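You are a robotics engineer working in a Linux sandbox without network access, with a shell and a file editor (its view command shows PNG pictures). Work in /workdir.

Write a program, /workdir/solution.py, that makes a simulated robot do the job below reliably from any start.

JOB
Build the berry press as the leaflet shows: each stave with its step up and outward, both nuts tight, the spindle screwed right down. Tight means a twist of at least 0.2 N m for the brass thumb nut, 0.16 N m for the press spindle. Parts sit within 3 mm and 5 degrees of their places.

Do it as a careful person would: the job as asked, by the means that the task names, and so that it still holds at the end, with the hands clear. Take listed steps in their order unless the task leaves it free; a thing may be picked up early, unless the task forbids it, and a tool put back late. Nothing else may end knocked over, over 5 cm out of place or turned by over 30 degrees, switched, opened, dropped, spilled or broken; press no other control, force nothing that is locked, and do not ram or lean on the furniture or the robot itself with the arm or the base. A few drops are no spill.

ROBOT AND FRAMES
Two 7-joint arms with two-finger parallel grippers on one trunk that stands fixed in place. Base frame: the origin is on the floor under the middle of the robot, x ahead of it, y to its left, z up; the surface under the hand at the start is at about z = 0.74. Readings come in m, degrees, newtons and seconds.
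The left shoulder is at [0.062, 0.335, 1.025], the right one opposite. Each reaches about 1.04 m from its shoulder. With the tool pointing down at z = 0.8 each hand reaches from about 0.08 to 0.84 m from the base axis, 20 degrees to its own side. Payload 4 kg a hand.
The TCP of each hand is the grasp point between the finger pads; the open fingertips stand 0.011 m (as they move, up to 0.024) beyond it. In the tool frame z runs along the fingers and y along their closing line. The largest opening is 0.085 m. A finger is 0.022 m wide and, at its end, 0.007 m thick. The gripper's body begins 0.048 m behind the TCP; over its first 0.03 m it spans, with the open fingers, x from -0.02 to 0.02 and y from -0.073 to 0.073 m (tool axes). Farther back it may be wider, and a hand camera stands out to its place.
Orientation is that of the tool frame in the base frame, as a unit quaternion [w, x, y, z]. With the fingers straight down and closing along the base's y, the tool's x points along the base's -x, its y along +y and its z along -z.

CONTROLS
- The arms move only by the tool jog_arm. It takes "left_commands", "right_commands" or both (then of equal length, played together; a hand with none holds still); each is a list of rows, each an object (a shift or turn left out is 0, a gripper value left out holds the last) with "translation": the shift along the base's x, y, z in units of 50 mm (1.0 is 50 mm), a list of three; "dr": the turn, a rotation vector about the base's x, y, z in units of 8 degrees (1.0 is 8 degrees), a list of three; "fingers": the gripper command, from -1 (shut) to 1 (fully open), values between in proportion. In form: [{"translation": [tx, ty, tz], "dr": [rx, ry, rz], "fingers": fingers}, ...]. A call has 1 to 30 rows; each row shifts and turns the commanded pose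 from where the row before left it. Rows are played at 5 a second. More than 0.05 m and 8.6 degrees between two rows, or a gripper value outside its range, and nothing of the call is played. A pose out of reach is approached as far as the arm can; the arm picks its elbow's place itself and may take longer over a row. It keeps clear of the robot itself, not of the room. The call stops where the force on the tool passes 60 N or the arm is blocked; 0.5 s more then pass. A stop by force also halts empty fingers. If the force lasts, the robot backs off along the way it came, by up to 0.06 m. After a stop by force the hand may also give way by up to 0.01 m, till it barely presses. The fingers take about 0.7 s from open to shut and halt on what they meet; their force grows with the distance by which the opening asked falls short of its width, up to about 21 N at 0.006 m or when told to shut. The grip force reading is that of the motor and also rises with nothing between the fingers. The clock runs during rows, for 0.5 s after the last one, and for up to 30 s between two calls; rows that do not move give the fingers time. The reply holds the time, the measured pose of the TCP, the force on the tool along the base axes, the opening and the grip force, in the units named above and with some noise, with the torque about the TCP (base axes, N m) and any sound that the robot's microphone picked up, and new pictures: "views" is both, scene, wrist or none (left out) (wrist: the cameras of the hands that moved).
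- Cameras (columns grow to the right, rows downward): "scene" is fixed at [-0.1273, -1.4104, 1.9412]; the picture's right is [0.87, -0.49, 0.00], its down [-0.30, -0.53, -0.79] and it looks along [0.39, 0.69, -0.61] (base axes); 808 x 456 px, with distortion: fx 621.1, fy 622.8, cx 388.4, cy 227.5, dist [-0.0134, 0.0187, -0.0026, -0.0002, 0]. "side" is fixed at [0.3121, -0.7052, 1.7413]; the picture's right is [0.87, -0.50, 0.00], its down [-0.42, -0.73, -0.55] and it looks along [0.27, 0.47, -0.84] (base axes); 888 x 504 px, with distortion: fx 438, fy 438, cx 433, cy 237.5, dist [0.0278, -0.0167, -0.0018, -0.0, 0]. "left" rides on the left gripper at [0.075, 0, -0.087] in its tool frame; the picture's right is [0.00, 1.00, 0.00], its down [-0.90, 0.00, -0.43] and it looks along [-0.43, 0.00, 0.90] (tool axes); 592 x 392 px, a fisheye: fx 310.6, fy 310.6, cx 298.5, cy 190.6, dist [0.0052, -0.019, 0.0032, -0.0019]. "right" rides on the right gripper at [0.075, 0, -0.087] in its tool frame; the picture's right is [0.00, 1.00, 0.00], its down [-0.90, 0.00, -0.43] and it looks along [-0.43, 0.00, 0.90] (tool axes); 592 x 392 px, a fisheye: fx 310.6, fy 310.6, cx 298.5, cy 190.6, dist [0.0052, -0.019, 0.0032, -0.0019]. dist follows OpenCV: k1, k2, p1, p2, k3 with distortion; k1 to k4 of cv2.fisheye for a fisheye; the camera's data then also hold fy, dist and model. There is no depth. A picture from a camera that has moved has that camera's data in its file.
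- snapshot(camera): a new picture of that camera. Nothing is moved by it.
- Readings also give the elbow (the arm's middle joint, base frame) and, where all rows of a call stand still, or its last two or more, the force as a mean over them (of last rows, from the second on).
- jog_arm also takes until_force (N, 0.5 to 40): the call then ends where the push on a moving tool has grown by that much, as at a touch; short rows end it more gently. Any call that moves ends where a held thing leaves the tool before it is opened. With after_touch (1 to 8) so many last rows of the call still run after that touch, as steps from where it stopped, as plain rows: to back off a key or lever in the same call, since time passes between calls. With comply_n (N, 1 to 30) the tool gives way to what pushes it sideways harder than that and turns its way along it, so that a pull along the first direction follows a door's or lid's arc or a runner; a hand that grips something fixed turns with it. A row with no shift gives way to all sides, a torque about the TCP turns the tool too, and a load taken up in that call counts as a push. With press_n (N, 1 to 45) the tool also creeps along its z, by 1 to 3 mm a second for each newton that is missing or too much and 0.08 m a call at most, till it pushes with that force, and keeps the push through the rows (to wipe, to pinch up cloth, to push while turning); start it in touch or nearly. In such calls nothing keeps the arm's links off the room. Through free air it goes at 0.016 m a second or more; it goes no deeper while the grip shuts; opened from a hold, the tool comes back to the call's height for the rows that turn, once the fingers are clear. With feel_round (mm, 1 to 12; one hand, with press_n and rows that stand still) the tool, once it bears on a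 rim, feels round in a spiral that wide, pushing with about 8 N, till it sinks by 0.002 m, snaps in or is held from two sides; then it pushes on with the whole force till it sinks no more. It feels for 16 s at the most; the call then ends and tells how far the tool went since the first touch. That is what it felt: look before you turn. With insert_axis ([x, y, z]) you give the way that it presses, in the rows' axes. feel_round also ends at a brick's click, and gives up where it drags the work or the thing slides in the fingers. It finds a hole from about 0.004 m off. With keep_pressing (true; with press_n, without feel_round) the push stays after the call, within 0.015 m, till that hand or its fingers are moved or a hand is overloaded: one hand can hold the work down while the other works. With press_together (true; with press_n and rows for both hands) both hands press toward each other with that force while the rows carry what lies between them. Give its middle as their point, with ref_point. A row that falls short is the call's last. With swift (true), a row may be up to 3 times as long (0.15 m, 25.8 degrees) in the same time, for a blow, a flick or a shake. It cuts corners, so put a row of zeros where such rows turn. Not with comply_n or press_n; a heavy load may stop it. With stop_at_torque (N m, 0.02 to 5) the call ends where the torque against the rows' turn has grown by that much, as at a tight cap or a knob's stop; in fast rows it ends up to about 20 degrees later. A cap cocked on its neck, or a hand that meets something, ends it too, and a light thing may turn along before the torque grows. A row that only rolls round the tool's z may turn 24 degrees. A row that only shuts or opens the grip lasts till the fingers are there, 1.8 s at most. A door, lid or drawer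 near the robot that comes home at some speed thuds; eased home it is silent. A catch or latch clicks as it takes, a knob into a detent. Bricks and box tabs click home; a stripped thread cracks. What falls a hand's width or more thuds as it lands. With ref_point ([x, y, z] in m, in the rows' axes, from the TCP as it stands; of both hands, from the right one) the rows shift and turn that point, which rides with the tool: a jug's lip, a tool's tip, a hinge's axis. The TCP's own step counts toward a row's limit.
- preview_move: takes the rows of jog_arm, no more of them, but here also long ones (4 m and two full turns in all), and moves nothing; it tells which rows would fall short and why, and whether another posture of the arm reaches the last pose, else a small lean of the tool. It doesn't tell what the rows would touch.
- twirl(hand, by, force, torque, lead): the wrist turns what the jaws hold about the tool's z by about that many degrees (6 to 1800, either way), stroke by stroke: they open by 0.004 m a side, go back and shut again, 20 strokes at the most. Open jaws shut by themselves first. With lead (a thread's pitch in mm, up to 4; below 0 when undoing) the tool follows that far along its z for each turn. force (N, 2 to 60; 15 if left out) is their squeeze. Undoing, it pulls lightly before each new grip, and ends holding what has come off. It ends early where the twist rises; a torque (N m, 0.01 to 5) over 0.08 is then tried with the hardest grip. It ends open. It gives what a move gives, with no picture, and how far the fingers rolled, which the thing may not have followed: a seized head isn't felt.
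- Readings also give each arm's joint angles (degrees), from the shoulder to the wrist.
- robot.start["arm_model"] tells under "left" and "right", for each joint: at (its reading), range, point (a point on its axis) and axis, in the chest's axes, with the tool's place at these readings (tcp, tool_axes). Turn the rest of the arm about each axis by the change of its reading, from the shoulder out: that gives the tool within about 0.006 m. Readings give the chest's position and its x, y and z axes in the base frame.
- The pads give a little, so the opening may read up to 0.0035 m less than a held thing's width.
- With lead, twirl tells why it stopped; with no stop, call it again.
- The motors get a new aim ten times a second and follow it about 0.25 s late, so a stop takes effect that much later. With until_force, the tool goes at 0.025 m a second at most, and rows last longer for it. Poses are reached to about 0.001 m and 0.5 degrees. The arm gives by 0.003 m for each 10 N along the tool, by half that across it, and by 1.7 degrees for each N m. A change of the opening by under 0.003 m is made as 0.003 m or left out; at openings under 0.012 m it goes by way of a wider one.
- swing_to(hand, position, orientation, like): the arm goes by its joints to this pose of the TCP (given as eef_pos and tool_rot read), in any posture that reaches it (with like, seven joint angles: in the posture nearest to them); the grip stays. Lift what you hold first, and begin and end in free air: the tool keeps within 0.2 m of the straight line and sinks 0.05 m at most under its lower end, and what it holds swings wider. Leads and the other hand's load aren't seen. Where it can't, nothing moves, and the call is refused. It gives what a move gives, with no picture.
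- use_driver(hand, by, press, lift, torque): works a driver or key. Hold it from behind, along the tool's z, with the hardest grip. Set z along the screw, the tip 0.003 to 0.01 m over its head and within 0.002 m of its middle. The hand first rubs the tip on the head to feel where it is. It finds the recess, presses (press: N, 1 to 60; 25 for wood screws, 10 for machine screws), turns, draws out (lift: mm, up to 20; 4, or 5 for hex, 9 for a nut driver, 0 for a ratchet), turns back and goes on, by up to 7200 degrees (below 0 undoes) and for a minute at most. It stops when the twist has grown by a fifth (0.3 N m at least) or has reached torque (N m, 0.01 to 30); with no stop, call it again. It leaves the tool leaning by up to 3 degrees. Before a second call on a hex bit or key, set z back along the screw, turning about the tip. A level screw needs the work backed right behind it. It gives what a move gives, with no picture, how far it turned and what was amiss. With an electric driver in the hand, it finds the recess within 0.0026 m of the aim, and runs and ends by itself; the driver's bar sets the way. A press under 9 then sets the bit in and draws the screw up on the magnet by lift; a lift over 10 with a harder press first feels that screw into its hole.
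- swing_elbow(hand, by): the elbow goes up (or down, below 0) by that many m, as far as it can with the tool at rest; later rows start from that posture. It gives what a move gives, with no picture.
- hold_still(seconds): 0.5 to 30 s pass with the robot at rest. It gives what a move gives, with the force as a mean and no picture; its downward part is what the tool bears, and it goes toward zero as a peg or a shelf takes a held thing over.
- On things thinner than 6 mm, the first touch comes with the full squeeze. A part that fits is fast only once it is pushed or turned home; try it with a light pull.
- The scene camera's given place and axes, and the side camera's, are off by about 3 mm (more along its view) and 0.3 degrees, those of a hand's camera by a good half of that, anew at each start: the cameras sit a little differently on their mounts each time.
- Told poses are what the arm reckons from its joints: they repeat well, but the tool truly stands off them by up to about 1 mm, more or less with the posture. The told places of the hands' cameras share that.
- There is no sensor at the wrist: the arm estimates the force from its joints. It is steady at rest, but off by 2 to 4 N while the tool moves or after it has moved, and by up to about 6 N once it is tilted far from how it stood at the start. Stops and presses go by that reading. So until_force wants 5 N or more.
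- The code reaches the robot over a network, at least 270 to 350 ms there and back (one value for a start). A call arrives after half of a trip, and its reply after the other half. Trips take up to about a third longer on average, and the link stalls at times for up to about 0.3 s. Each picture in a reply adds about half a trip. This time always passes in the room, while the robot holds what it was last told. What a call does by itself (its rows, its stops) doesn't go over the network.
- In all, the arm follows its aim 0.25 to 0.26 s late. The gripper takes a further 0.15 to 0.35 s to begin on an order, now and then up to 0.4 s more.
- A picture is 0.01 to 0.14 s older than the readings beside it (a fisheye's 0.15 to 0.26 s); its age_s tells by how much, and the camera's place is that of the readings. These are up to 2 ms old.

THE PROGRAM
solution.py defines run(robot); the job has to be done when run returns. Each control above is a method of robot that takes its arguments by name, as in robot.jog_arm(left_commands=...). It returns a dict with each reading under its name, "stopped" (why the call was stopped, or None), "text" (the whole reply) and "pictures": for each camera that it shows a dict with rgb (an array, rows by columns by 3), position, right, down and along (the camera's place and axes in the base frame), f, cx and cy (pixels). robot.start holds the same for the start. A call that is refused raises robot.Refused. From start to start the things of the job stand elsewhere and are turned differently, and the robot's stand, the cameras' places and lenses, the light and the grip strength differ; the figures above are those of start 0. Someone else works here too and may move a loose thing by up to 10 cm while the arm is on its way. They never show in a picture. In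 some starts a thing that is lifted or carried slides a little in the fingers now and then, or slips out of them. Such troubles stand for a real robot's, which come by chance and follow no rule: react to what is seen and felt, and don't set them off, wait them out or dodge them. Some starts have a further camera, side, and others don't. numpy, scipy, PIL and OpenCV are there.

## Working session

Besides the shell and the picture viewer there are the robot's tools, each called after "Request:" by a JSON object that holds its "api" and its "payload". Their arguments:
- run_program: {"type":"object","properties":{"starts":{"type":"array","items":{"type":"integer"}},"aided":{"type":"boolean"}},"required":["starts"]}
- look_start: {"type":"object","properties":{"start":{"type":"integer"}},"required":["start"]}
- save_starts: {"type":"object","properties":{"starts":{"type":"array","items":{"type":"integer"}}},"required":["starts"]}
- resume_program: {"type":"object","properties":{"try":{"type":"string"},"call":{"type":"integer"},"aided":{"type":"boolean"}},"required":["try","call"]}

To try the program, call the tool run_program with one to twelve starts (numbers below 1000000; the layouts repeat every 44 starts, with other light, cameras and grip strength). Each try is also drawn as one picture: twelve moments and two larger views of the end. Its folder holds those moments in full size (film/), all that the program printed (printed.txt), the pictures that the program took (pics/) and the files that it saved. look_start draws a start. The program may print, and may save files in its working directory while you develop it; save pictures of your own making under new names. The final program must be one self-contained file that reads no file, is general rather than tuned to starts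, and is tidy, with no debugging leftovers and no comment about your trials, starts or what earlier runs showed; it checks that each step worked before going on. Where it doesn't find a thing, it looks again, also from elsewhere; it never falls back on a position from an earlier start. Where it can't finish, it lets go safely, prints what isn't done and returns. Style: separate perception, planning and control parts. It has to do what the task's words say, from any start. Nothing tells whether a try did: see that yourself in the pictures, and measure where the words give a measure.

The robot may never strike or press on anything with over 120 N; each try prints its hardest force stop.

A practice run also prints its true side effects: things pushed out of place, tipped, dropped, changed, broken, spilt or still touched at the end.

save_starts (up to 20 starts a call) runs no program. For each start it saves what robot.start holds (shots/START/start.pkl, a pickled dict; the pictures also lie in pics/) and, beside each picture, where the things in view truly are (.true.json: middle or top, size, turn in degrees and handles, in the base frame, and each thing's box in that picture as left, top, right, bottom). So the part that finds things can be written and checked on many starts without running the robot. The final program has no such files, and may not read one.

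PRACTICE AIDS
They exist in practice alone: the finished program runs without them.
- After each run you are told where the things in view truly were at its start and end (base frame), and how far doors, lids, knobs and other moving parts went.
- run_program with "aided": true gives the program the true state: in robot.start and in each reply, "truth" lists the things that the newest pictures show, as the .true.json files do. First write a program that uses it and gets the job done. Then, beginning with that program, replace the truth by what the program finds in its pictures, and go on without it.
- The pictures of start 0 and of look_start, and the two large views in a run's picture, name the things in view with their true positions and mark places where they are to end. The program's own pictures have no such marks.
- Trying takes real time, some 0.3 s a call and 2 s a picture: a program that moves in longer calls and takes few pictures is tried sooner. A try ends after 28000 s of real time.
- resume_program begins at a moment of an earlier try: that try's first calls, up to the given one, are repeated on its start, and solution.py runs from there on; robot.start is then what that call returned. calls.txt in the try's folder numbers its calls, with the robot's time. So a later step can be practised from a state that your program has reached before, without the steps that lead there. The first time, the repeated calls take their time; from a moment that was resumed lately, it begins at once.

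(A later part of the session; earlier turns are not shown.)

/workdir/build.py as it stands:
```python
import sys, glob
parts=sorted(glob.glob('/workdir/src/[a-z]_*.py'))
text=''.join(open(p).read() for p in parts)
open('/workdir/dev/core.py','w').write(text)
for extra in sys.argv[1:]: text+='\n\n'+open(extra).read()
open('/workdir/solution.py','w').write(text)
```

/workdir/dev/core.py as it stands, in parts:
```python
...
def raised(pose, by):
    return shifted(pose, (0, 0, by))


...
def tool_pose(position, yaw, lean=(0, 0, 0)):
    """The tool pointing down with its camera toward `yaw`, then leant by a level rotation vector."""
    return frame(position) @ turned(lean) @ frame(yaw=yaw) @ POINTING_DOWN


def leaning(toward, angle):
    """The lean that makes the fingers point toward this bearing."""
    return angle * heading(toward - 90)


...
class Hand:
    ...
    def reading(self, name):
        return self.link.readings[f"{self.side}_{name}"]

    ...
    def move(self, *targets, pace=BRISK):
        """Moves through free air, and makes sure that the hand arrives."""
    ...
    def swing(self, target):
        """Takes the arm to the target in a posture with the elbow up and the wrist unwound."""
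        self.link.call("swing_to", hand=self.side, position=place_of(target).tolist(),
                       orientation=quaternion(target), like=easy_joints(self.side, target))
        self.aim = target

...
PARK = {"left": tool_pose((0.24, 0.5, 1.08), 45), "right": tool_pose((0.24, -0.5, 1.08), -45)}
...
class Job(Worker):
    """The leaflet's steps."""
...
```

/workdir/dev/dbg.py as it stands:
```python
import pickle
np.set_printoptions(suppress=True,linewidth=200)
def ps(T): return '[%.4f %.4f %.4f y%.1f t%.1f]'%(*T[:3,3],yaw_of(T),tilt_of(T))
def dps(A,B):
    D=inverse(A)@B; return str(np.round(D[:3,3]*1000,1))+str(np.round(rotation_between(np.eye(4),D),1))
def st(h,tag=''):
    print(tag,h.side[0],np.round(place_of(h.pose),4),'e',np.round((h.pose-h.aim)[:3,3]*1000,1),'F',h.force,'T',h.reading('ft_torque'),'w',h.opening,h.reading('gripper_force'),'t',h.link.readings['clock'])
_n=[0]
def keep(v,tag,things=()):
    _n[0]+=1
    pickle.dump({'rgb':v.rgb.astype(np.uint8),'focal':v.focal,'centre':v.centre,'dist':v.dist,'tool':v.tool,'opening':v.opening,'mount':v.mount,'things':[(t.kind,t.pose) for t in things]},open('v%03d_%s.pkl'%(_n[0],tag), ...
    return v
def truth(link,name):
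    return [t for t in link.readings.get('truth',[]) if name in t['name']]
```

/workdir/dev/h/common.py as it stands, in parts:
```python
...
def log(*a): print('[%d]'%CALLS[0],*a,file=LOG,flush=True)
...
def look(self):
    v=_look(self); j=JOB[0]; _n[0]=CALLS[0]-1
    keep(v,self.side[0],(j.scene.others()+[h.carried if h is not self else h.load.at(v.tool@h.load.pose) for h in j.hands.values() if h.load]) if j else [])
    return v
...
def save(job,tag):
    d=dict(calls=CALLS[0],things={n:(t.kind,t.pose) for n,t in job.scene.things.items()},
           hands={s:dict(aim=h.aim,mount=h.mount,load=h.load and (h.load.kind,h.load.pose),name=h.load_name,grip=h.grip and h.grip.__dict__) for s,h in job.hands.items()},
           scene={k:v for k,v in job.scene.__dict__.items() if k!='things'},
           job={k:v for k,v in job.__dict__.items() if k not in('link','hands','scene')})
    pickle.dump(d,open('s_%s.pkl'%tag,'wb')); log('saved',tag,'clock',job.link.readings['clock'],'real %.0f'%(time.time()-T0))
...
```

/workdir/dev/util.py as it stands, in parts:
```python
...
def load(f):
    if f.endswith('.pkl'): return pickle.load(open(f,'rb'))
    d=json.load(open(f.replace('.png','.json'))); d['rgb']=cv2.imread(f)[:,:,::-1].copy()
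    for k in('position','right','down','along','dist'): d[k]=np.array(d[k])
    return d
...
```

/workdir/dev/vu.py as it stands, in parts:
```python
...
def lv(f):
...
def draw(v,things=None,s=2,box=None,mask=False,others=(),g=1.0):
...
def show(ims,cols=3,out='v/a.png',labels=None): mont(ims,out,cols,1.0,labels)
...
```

View /workdir/start0/pics/000_side.png

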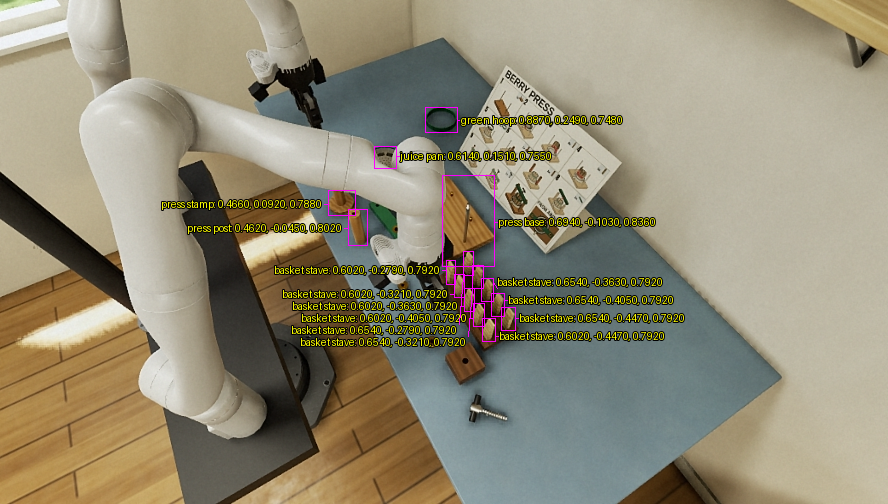

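```bash
cd /workdir && ls shots/5 shots/5/pics && cat shots/5/pics/000_scene.true.json | head -c 1500; echo; cat mont.py; python3 - <<'E'
import pickle
for s in range(32):
    r=pickle.load(open(f'shots/{s}/start.pkl','rb')); print(s,list(r['pictures']),r['left_eef_pos'],r['right_eef_pos'],r['pictures']['left']['rgb'].shape,round(r['pictures']['left']['f']))
E
```

```text
shots/5:
pics
start.pkl

shots/5/pics:
000_left.json
000_left.png
000_left.true.json
000_right.json
000_right.png
000_right.true.json
000_scene.json
000_scene.png
000_scene.true.json
000_side.json
000_side.png
000_side.true.json
{"time_s": 0.0, "things": [{"name": "press base", "centre": [0.576, 0.033, 0.836], "size": [0.25, 0.16, 0.192], "yaw": -92.0, "tilt": 0, "foot_top_z": [0.74, 0.932], "box": [327, 108, 458, 266]}, {"name": "juice pan", "centre": [0.543, 0.297, 0.755], "size": [0.132, 0.164, 0.03], "yaw": -95.0, "tilt": 0, "foot_top_z": [0.74, 0.77], "box": [298, 269, 404, 343]}, {"name": "basket stave", "centre": [0.564, -0.144, 0.792], "size": [0.02, 0.012, 0.095], "yaw": -96.0, "tilt": 0, "foot_top_z": [0.745, 0.84], "box": [428, 128, 439, 167]}, {"name": "basket stave", "centre": [0.559, -0.186, 0.792], "size": [0.02, 0.012, 0.095], "yaw": -96.0, "tilt": 0, "foot_top_z": [0.745, 0.84], "box": [438, 120, 447, 159]}, {"name": "basket stave", "centre": [0.555, -0.228, 0.792], "size": [0.02, 0.012, 0.095], "yaw": -96.0, "tilt": 0, "foot_top_z": [0.745, 0.84], "box": [446, 112, 455, 150]}, {"name": "basket stave", "centre": [0.55, -0.269, 0.792], "size": [0.02, 0.012, 0.095], "yaw": -96.0, "tilt": 0, "foot_top_z": [0.745, 0.84], "box": [454, 105, 463, 142]}, {"name": "basket stave", "centre": [0.546, -0.311, 0.792], "size": [0.02, 0.012, 0.095], "yaw": -96.0, "tilt": 0, "foot_top_z": [0.745, 0.84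], "box": [462, 98, 470, 134]}, {"name": "basket stave", "centre": [0.616, -0.15, 0.792], "size": [0.02, 0.012, 0.095], "yaw": -96.0, "tilt": 0, "foot_top_z": [0.745, 0.84], "box": [405, 122, 415, 161]}, {"name": "basket stave", "centre": [0.611, -0.192, 0.792], "size": [0.02, 0.012, 0.095], "yaw": -96.0
import sys, cv2, numpy as np
def mont(files, out, cols=2, scale=1.0, labels=None):
    ims=[cv2.imread(f) if isinstance(f,str) else f for f in files]
    ims=[cv2.resize(i,None,fx=scale,fy=scale,interpolation=cv2.INTER_CUBIC if scale>1 else cv2.INTER_AREA) for i in ims]
    h=max(i.shape[0] for i in ims); w=max(i.shape[1] for i in ims)
    rows=(len(ims)+cols-1)//cols
    M=np.zeros((rows*h,cols*w,3),np.uint8)
    for k,i in enumerate(ims):
        r,c=divmod(k,cols); M[r*h:r*h+i.shape[0],c*w:c*w+i.shape[1]]=i
        lab = labels[k] if labels else (files[k][-28:] if isinstance(files[k],str) else str(k))
        cv2.putText(M,lab,(c*w+3,r*h+12),0,0.4,(0,255,255),1)
    cv2.imwrite(out,M)
if __name__=='__main__':
    mont(sys.argv[4:],sys.argv[1],int(sys.argv[2]),float(sys.argv[3]))
0 ['scene', 'right', 'left', 'side'] [0.4507, 0.0925, 1.0697] [0.4861, -0.3629, 0.9929] (392, 592, 3) 311
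1 ['scene', 'right', 'left', 'side'] [0.4422, 0.1269, 1.073] [0.5037, -0.2047, 0.9902] (392, 592, 3) 311
2 ['scene', 'right', 'left', 'side'] [0.4986, 0.2181, 1.0003] [0.4311, -0.1598, 1.0761] (392, 592, 3) 311
3 ['scene', 'right', 'left', 'side'] [0.4299, 0.1632, 1.061] [0.2882, -0.59, 1.088] (392, 592, 3) 311
4 ['scene', 'right', 'left', 'side'] [0.4569, 0.0502, 1.0009] [0.4585, -0.4276, 1.0465] (392, 592, 3) 311
5 ['scene', 'right', 'left', 'side'] [0.499, 0.2151, 1.0445] [0.4939, -0.2256, 0.9975] (392, 592, 3) 311
6 ['scene', 'right', 'left', 'side'] [0.5152, 0.1726, 1.0331] [0.4892, -0.2369, 1.055] (392, 592, 3) 311
7 ['scene', 'right', 'left', 'side'] [0.4492, 0.0973, 1.0311] [0.4718, -0.2693, 1.0891] (392, 592, 3) 311
8 ['scene', 'right', 'left', 'side'] [0.5305, 0.1183, 0.9888] [0.4554, -0.2969, 1.0558] (392, 592, 3) 311
9 ['scene', 'right', 'left', 'side'] [0.4152, 0.1975, 1.0745] [0.4739, -0.2664, 1.0739] (392, 592, 3) 311
10 ['scene', 'right', 'left', 'side'] [0.5076, 0.1937, 0.9899] [0.5008, -0.2105, 1.0281] (392, 592, 3) 311
11 ['scene', 'right', 'left', 'side'] [0.5064, 0.1969, 0.9925] [0.2792, -0.6003, 1.0749] (392, 592, 3) 311
12 ['scene', 'right', 'left', 'side'] [0.5165, 0.169, 1.0006] [0.4986, -0.2168, 0.9992] (392, 592, 3) 311
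13 ['scene', 'right', 'left', 'side'] [0.4301, 0.1621, 1.0731] [0.4699, -0.2728, 1.0321] (392, 592, 3) 311
14 ['scene', 'right', 'left', 'side'] [0.4273, 0.169, 1.0938] [0.4924, -0.2304, 1.0647] (392, 592, 3) 311
15 ['scene', 'right', 'left', 'side'] [0.4327, 0.1542, 1.0958] [0.3999, -0.6591, 1.0261] (392, 592, 3) 311
16 ['scene', 'right', 'left', 'side'] [0.5036, 0.2061, 1.0007] [0.4701, -0.2729, 1.0465] (392, 592, 3) 311
17 ['scene', 'right', 'left', 'side'] [0.3737, 0.0426, 1.0425] [0.4643, -0.2827, 1.0635] (392, 592, 3) 311
18 ['scene', 'right', 'left', 'side'] [0.4455, 0.1143, 1.0948] [0.4916, -0.2319, 1.0434] (392, 592, 3) 311
19 ['scene', 'right', 'left', 'side'] [0.5259, 0.1357, 1.0194] [0.4807, -0.2534, 1.0239] (392, 592, 3) 311
20 ['scene', 'right', 'left', 'side'] [0.4453, 0.1153, 1.068] [0.3702, -0.6863, 0.9915] (392, 592, 3) 311
21 ['scene', 'right', 'left', 'side'] [0.5794, 0.0709, 1.0293] [0.4081, -0.3595, 1.0888] (392, 592, 3) 311
22 ['scene', 'right', 'left', 'side'] [0.4571, 0.048, 1.0026] [0.489, -0.3927, 1.034] (392, 592, 3) 311
23 ['scene', 'right', 'left', 'side'] [0.5107, 0.1858, 1.0431] [0.4337, -0.1529, 1.0827] (392, 592, 3) 311
24 ['scene', 'right', 'left', 'side'] [0.4512, 0.0882, 1.0596] [0.4185, -0.3481, 1.082] (392, 592, 3) 311
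25 ['scene', 'right', 'left', 'side'] [0.376, 0.0064, 1.093] [0.4578, -0.4282, 1.0694] (392, 592, 3) 311
26 ['scene', 'right', 'left', 'side'] [0.429, 0.1643, 1.0704] [0.4723, -0.2687, 1.0918] (392, 592, 3) 311
27 ['scene', 'right', 'left', 'side'] [0.4533, 0.0762, 1.0781] [0.3339, -0.715, 1.0171] (392, 592, 3) 311
28 ['scene', 'right', 'left', 'side'] [0.4769, 0.261, 1.0728] [0.4979, -0.2179, 1.0319] (392, 592, 3) 311
29 ['scene', 'right', 'left', 'side'] [0.5333, 0.1034, 1.0173] [0.4759, -0.2625, 1.079] (392, 592, 3) 311
30 ['scene', 'right', 'left', 'side'] [0.4538, 0.0726, 1.0338] [0.2617, -0.6109, 1.0697] (392, 592, 3) 311
31 ['scene', 'right', 'left', 'side'] [0.4918, 0.2304, 1.0097] [0.4844, -0.2467, 1.0475] (392, 592, 3) 311
```

```bash
cd /workdir && cat > dev/h/q1.py <<'E'
LOOKOUTS = ((0.40, 0.58, 25), (0.68, 0.48, 20), (0.68, 0.12, 20), (0.38, 0.18, 30))
def run(robot):
    job=Job(robot); JOB[0]=job
    for hand in job.hands.values():
        hand.move(raised(hand.aim,max(0,1.08-hand.aim[2,3])))
        hand.swing(PARK[hand.side])
        log(hand.reading('joint angles'),ps(hand.pose))
    for hand in job.hands.values():
        s=1 if hand.side=='left' else -1
        for x,y,lean in LOOKOUTS:
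            hand.move(tool_pose((x,s*y,1.07),0,leaning(0,lean))); hand.look(); log(hand.reading('joint angles'))
        hand.move(PARK[hand.side])
    save(job,'survey')
E
python3 build.py dev/dbg.py dev/h/common.py dev/h/q1.py
```

```text
(no output)
```

Request:
{"api": "run_program", "payload": {"starts": [0,7]}}

```text
start 0: the program ran to its end; ended at 59 s after 22 calls; force stops 0; side effects: none; picture: runs/038_start0/film.png
truly, at the start (base frame, m): press base middle [0.694, -0.103, 0.836], turned -90.0 degrees; juice pan middle [0.614, 0.151, 0.755], turned -87.0 degrees; basket stave middle [0.602, -0.279, 0.792], turned -90.0 degrees; basket stave middle [0.602, -0.321, 0.792], turned -90.0 degrees; basket stave middle [0.602, -0.363, 0.792], turned -90.0 degrees; basket stave middle [0.602, -0.405, 0.792], turned -90.0 degrees; basket stave middle [0.602, -0.447, 0.792], turned -90.0 degrees; basket stave middle [0.654, -0.279, 0.792], turned -90.0 degrees; basket stave middle [0.654, -0.321, 0.792], turned -90.0 degrees; basket stave middle [0.654, -0.363, 0.792], turned -90.0 degrees; basket stave middle [0.654, -0.405, 0.792], turned -90.0 degrees; basket stave middle [0.654, -0.447, 0.792], turned -90.0 degrees; green hoop middle [0.887, 0.249, 0.748], turned -174.0 degrees; press stamp middle [0.466, 0.092, 0.788], turned 159.0 degrees; press post middle [0.462, -0.045, 0.802], turned -164.0 degrees; press post middle [0.452, 0.262, 0.802], turned 46.0 degrees
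truly, at the end (base frame, m): press base middle [0.694, -0.103, 0.836], turned -90.0 degrees; juice pan middle [0.614, 0.151, 0.755], turned -87.0 degrees; basket stave middle [0.602, -0.279, 0.792], turned -90.0 degrees; basket stave middle [0.602, -0.321, 0.792], turned -90.0 degrees; basket stave middle [0.602, -0.363, 0.792], turned -90.0 degrees; basket stave middle [0.602, -0.405, 0.792], turned -90.0 degrees; basket stave middle [0.602, -0.447, 0.792], turned -90.0 degrees; basket stave middle [0.654, -0.279, 0.792], turned -90.0 degrees; basket stave middle [0.654, -0.321, 0.792], turned -90.0 degrees; basket stave middle [0.654, -0.363, 0.792], turned -90.0 degrees; basket stave middle [0.654, -0.405, 0.792], turned -90.0 degrees; basket stave middle [0.654, -0.447, 0.792], turned -90.0 degrees; green hoop middle [0.887, 0.249, 0.748], turned -174.0 degrees; press stamp middle [0.466, 0.092, 0.788], turned 159.0 degrees; press post middle [0.462, -0.045, 0.802], turned -164.0 degrees; press post middle [0.452, 0.262, 0.802], turned 46.0 degrees

start 7: the program ran to its end; ended at 58 s after 22 calls; force stops 0; side effects: none; picture: runs/038_start7/film.png
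truly, at the start (base frame, m): press base middle [0.701, -0.073, 0.836], turned -94.0 degrees; juice pan middle [0.632, 0.181, 0.755], turned -71.0 degrees; basket stave middle [0.717, -0.275, 0.792], turned -73.0 degrees; basket stave middle [0.729, -0.315, 0.792], turned -73.0 degrees; basket stave middle [0.742, -0.355, 0.792], turned -73.0 degrees; basket stave middle [0.754, -0.395, 0.792], turned -73.0 degrees; basket stave middle [0.767, -0.435, 0.792], turned -73.0 degrees; basket stave middle [0.767, -0.26, 0.792], turned -73.0 degrees; basket stave middle [0.779, -0.3, 0.792], turned -73.0 degrees; basket stave middle [0.792, -0.34, 0.792], turned -73.0 degrees; basket stave middle [0.804, -0.38, 0.792], turned -73.0 degrees; basket stave middle [0.817, -0.42, 0.792], turned -73.0 degrees; green hoop middle [0.776, 0.371, 0.748], turned 33.0 degrees; press stamp middle [0.484, -0.016, 0.788], turned 150.0 degrees; press post middle [0.527, 0.413, 0.802], turned -78.0 degrees; press post middle [0.564, 0.324, 0.802], turned 9.0 degrees
truly, at the end (base frame, m): press base middle [0.701, -0.073, 0.836], turned -94.0 degrees; juice pan middle [0.632, 0.181, 0.755], turned -71.0 degrees; basket stave middle [0.717, -0.275, 0.792], turned -73.0 degrees; basket stave middle [0.729, -0.315, 0.792], turned -73.0 degrees; basket stave middle [0.742, -0.355, 0.792], turned -73.0 degrees; basket stave middle [0.754, -0.395, 0.792], turned -73.0 degrees; basket stave middle [0.767, -0.435, 0.792], turned -73.0 degrees; basket stave middle [0.767, -0.26, 0.792], turned -73.0 degrees; basket stave middle [0.779, -0.3, 0.792], turned -73.0 degrees; basket stave middle [0.792, -0.34, 0.792], turned -73.0 degrees; basket stave middle [0.804, -0.38, 0.792], turned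 -73.0 degrees; basket stave middle [0.817, -0.42, 0.792], turned -73.0 degrees; green hoop middle [0.776, 0.371, 0.748], turned 33.0 degrees; press stamp middle [0.484, -0.016, 0.788], turned 150.0 degrees; press post middle [0.527, 0.413, 0.802], turned -78.0 degrees; press post middle [0.564, 0.324, 0.802], turned 9.0 degrees
```

```bash
cd /workdir/dev && cat > t.py <<'E'
from vu import *
for s in (0,7):
    fs=sorted(glob.glob(f'runs/038_start{s}/v*.pkl'))
    show([draw(lv(f),s=1,mask=True) for f in fs],3,f'v/s{s}.png')
E
python3 t.py; cat ../runs/038_start0/log.txt
```

```text
[2] [-40.0, -8.7, 3.1, 108.1, 0.3, 80.5, -2.2] [0.2405 0.4998 1.0800 y45.2 t179.9]
[4] [-41.4, -8.4, 2.1, 107.9, 0.2, 80.8, -1.8] [0.2398 -0.5000 1.0797 y-45.1 t179.7]
[6] [-39.8, 3.4, 11.4, 104.1, -23.5, 58.7, 60.9]
[8] [-14.8, 31.6, 2.8, 62.5, -7.6, 66.6, 18.6]
[10] [24.4, 34.7, 4.9, 57.0, 4.4, 69.5, -21.8]
[12] [38.9, -10.1, -2.3, 118.8, 24.6, 50.6, -53.4]
[15] [-40.7, 3.2, 10.0, 104.3, -23.0, 58.1, 60.2]
[17] [-14.4, 31.6, 4.3, 62.5, -9.3, 66.8, 19.9]
[19] [25.2, 34.9, 6.5, 56.7, 3.4, 69.9, -21.2]
[21] [40.5, -10.3, -1.1, 119.0, 25.3, 50.5, -54.3]
[22] saved survey clock 58.6 real 17
```

View /workdir/v/s0.png

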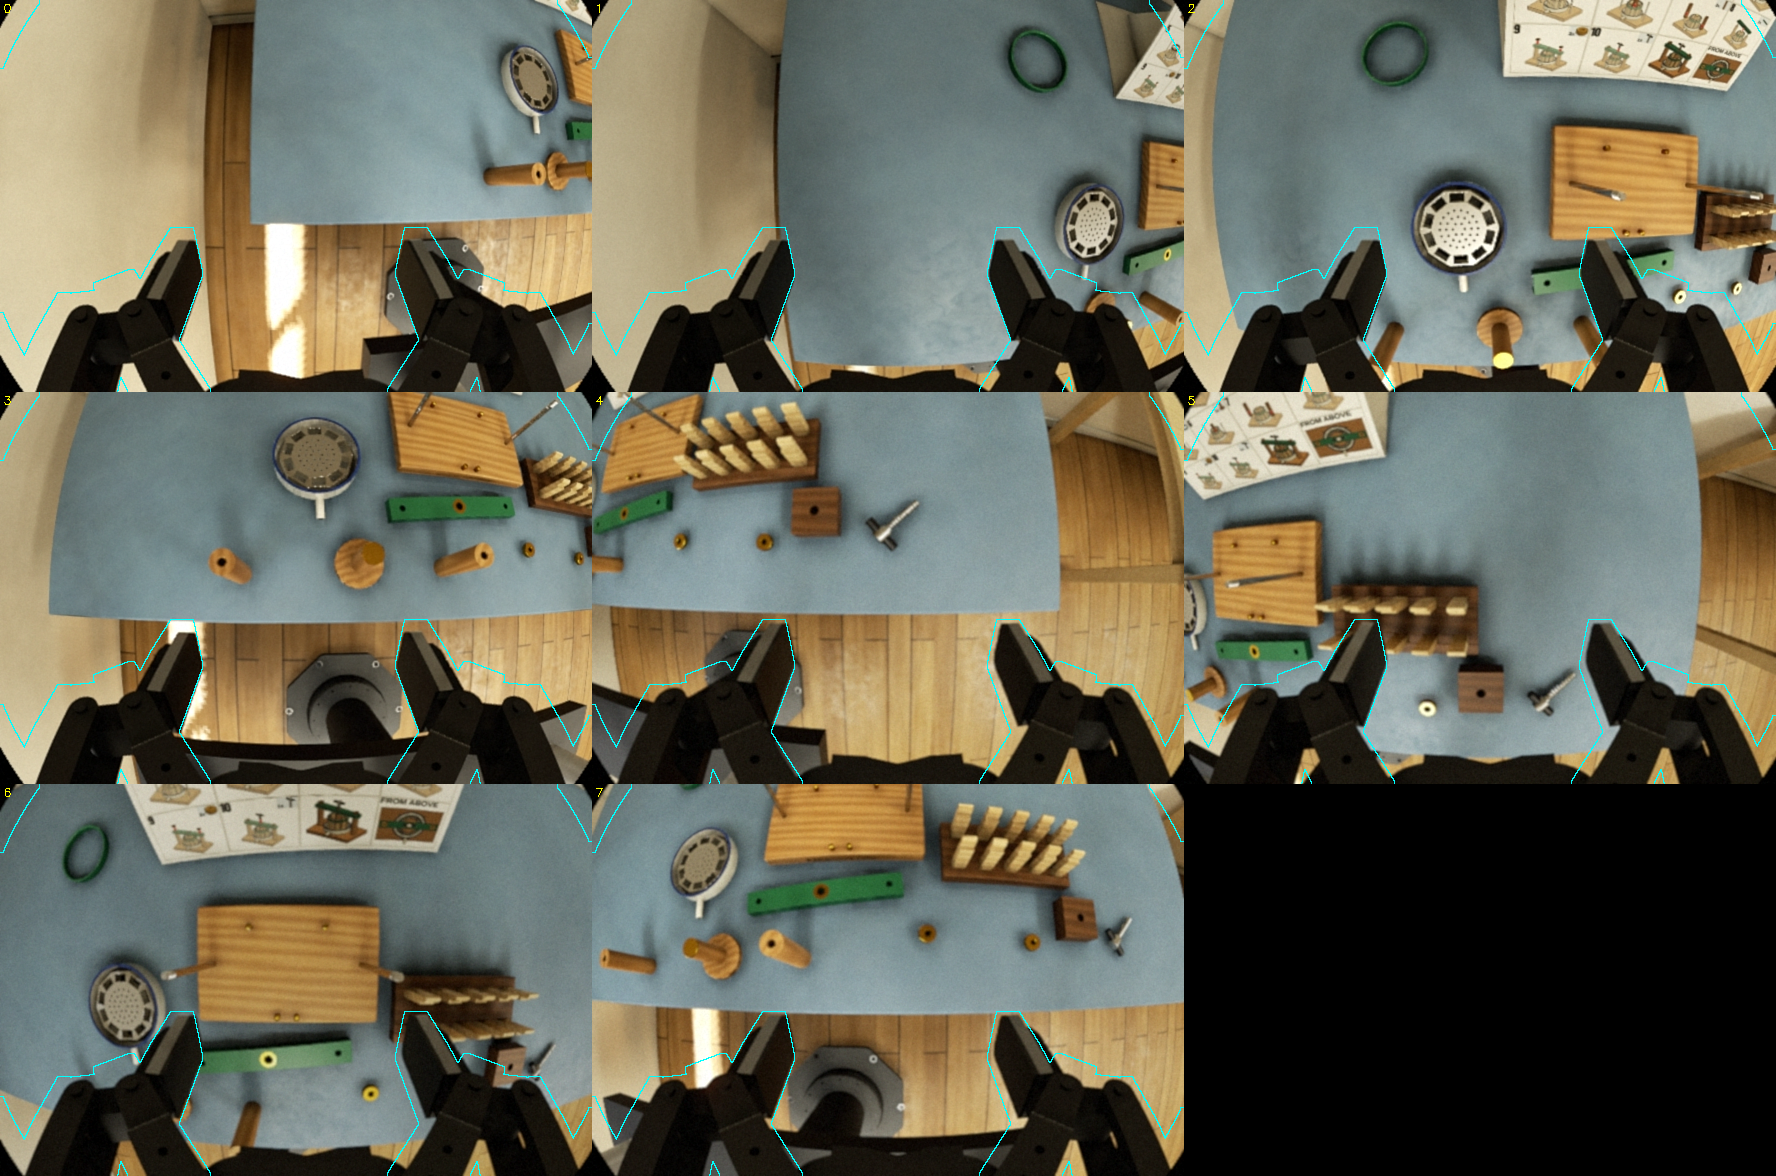

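```bash
cd /workdir/dev && cat > t.py <<'E'
from vu import *
import collections
D=collections.defaultdict(list); TR={}
for s in range(32):
    T={}
    for f in glob.glob(f'shots/{s}/pics/*.true.json'):
        for t in json.load(open(f))['things']: T[(t['name'],tuple(t['centre']))]=t
    TR[s]=list(T.values())
    for t in T.values(): D[t['name']].append(t['centre'][:2])
pickle.dump(TR,open('dev/truth.pkl','wb'))
for n,v in D.items(): v=np.array(v); print(n,len(v),v.min(0),v.max(0))
# ortho of side cams
import util
E
python3 t.py; sed -n 1,60p util.py
```

```text
press base 32 [ 0.538 -0.161] [0.729 0.053]
juice pan 32 [0.405 0.069] [0.699 0.399]
basket stave 320 [ 0.49  -0.558] [ 0.817 -0.144]
green hoop 32 [0.426 0.249] [0.887 0.475]
press stamp 32 [ 0.313 -0.016] [0.666 0.372]
press post 64 [ 0.328 -0.199] [0.804 0.505]
import numpy as np, cv2, pickle, glob, json, os, sys
sys.path.insert(0,'/workdir')
from mont import mont
def load(f):
    if f.endswith('.pkl'): return pickle.load(open(f,'rb'))
    d=json.load(open(f.replace('.png','.json'))); d['rgb']=cv2.imread(f)[:,:,::-1].copy()
    for k in('position','right','down','along','dist'): d[k]=np.array(d[k])
    return d
def bgr(p): return np.ascontiguousarray(p['rgb'][:,:,::-1])
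def proj(p,P):
    P=np.asarray(P,float); C=np.array([p['right'],p['down'],p['along']])
    u,_,vt=np.linalg.svd(C); C=u@vt
    q=(P-p['position'])@C.T
    if p['model']=='fisheye':
        r=np.hypot(q[...,0],q[...,1]); th=np.arctan2(r,q[...,2]); k=p['dist']; t2=th*th
        s=th*(1+t2*(k[0]+t2*(k[1]+t2*(k[2]+t2*k[3]))))/np.maximum(r,1e-12)
        x,y=q[...,0]*s,q[...,1]*s
    else:
        x,y=q[...,0]/q[...,2],q[...,1]/q[...,2]; k=p['dist']; r2=x*x+y*y; s=1+r2*(k[0]+r2*(k[1]+r2*k[4]))
        x,y=x*s+2*k[2]*x*y+k[3]*(r2+2*x*x), y*s+k[2]*(r2+2*y*y)+2*k[3]*x*y
    return np.stack([p['f']*x+p['cx'],p['fy']*y+p['cy']],-1)
def ray(p,uv):
    uv=np.asarray(uv,float); C=np.array([p['right'],p['down'],p['along']]); u,_,vt=np.linalg.svd(C); C=u@vt
    x=(uv[...,0]-p['cx'])/p['f']; y=(uv[...,1]-p['cy'])/p['fy']; rd=np.hypot(x,y); th=rd.copy(); k=p['dist']
    for _ in range(10):
        t2=th*th; th=rd/(1+t2*(k[0]+t2*(k[1]+t2*(k[2]+t2*k[3]))))
    s=np.sin(th)/np.maximum(rd,1e-12)
    return np.stack([x*s,y*s,np.cos(th)],-1)@C
def onz(p,uv,z):
    d=ray(p,uv); return p['position']+d*((z-p['position'][2])/d[...,2])[...,None]
def tri(obs):
    A=np.zeros((3,3)); b=np.zeros(3)
    for p,uv in obs:
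        d=ray(p,uv); M=np.eye(3)-np.outer(d,d); A+=M; b+=M@p['position']
    X=np.linalg.solve(A,b); return X,[np.round(proj(p,X)-uv,2).tolist() for p,uv in obs]
def ortho(p,c,z,half,res=0.00025,yaw=0,grid=0):
    n=int(round(2*half/res)); a=(np.arange(n)-(n-1)/2)*res
    U,V=np.meshgrid(a,a); cs,sn=np.cos(np.radians(yaw)),np.sin(np.radians(yaw))
    P=np.stack([c[0]+cs*V-sn*U,c[1]+sn*V+cs*U,np.full_like(U,z)],-1)
    uv=proj(p,P).astype(np.float32)
    im=cv2.remap(bgr(p),uv[...,0],uv[...,1],cv2.INTER_CUBIC)
    if grid:
        for g in np.arange(-int(half/grid),int(half/grid)+1)*grid:
            for h in np.arange(-int(half/grid),int(half/grid)+1)*grid:
                cv2.circle(im,(int(round(g/res+(n-1)/2)),int(round(h/res+(n-1)/2))),1 if (g or h) else 3,(0,0,255),-1)
    return im
def crop(p,uv,h,s,w=None):
    w=w or h
    u,v=int(uv[0]),int(uv[1]); im=cv2.copyMakeBorder(bgr(p),300,300,300,300,0)[v+300-h:v+300+h,u+300-w:u+300+w]
    return cv2.resize(im,None,fx=s,fy=s,interpolation=cv2.INTER_CUBIC)
def plane(p,c,ex,ey,hx,hy,res=0.00025,grid=0.01):
    c,ex,ey=[np.array(a,float) for a in (c,ex,ey)]
    nx,ny=int(round(2*hx/res)),int(round(2*hy/res)); U,V=np.meshgrid((np.arange(nx)-(nx-1)/2)*res,(np.arange(ny)-(ny-1)/2)*res)
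    uv=proj(p,c+U[...,None]*ex+V[...,None]*ey).astype(np.float32)
    im=cv2.remap(bgr(p),uv[...,0],uv[...,1],cv2.INTER_CUBIC)
    if grid:
        for g in np.arange(-int(hx/grid),int(hx/grid)+1)*grid:
            for h in np.arange(-int(hy/grid),int(hy/grid)+1)*grid:
                cv2.circle(im,(int(round(g/res+(nx-1)/2)),int(round(h/res+(ny-1)/2))),1 if (g or h) else 3,(0,0,255),-1)
    return im
```

```bash
cd /workdir && sed -i 's/^LOOKOUTS = .*/LOOKOUTS = ((0.45, 0.52, 25), (0.68, 0.44, 25), (0.68, 0.12, 25), (0.45, 0.17, 28))/' dev/h/q1.py && python3 build.py dev/dbg.py dev/h/common.py dev/h/q1.py
```

```text
(no output)
```

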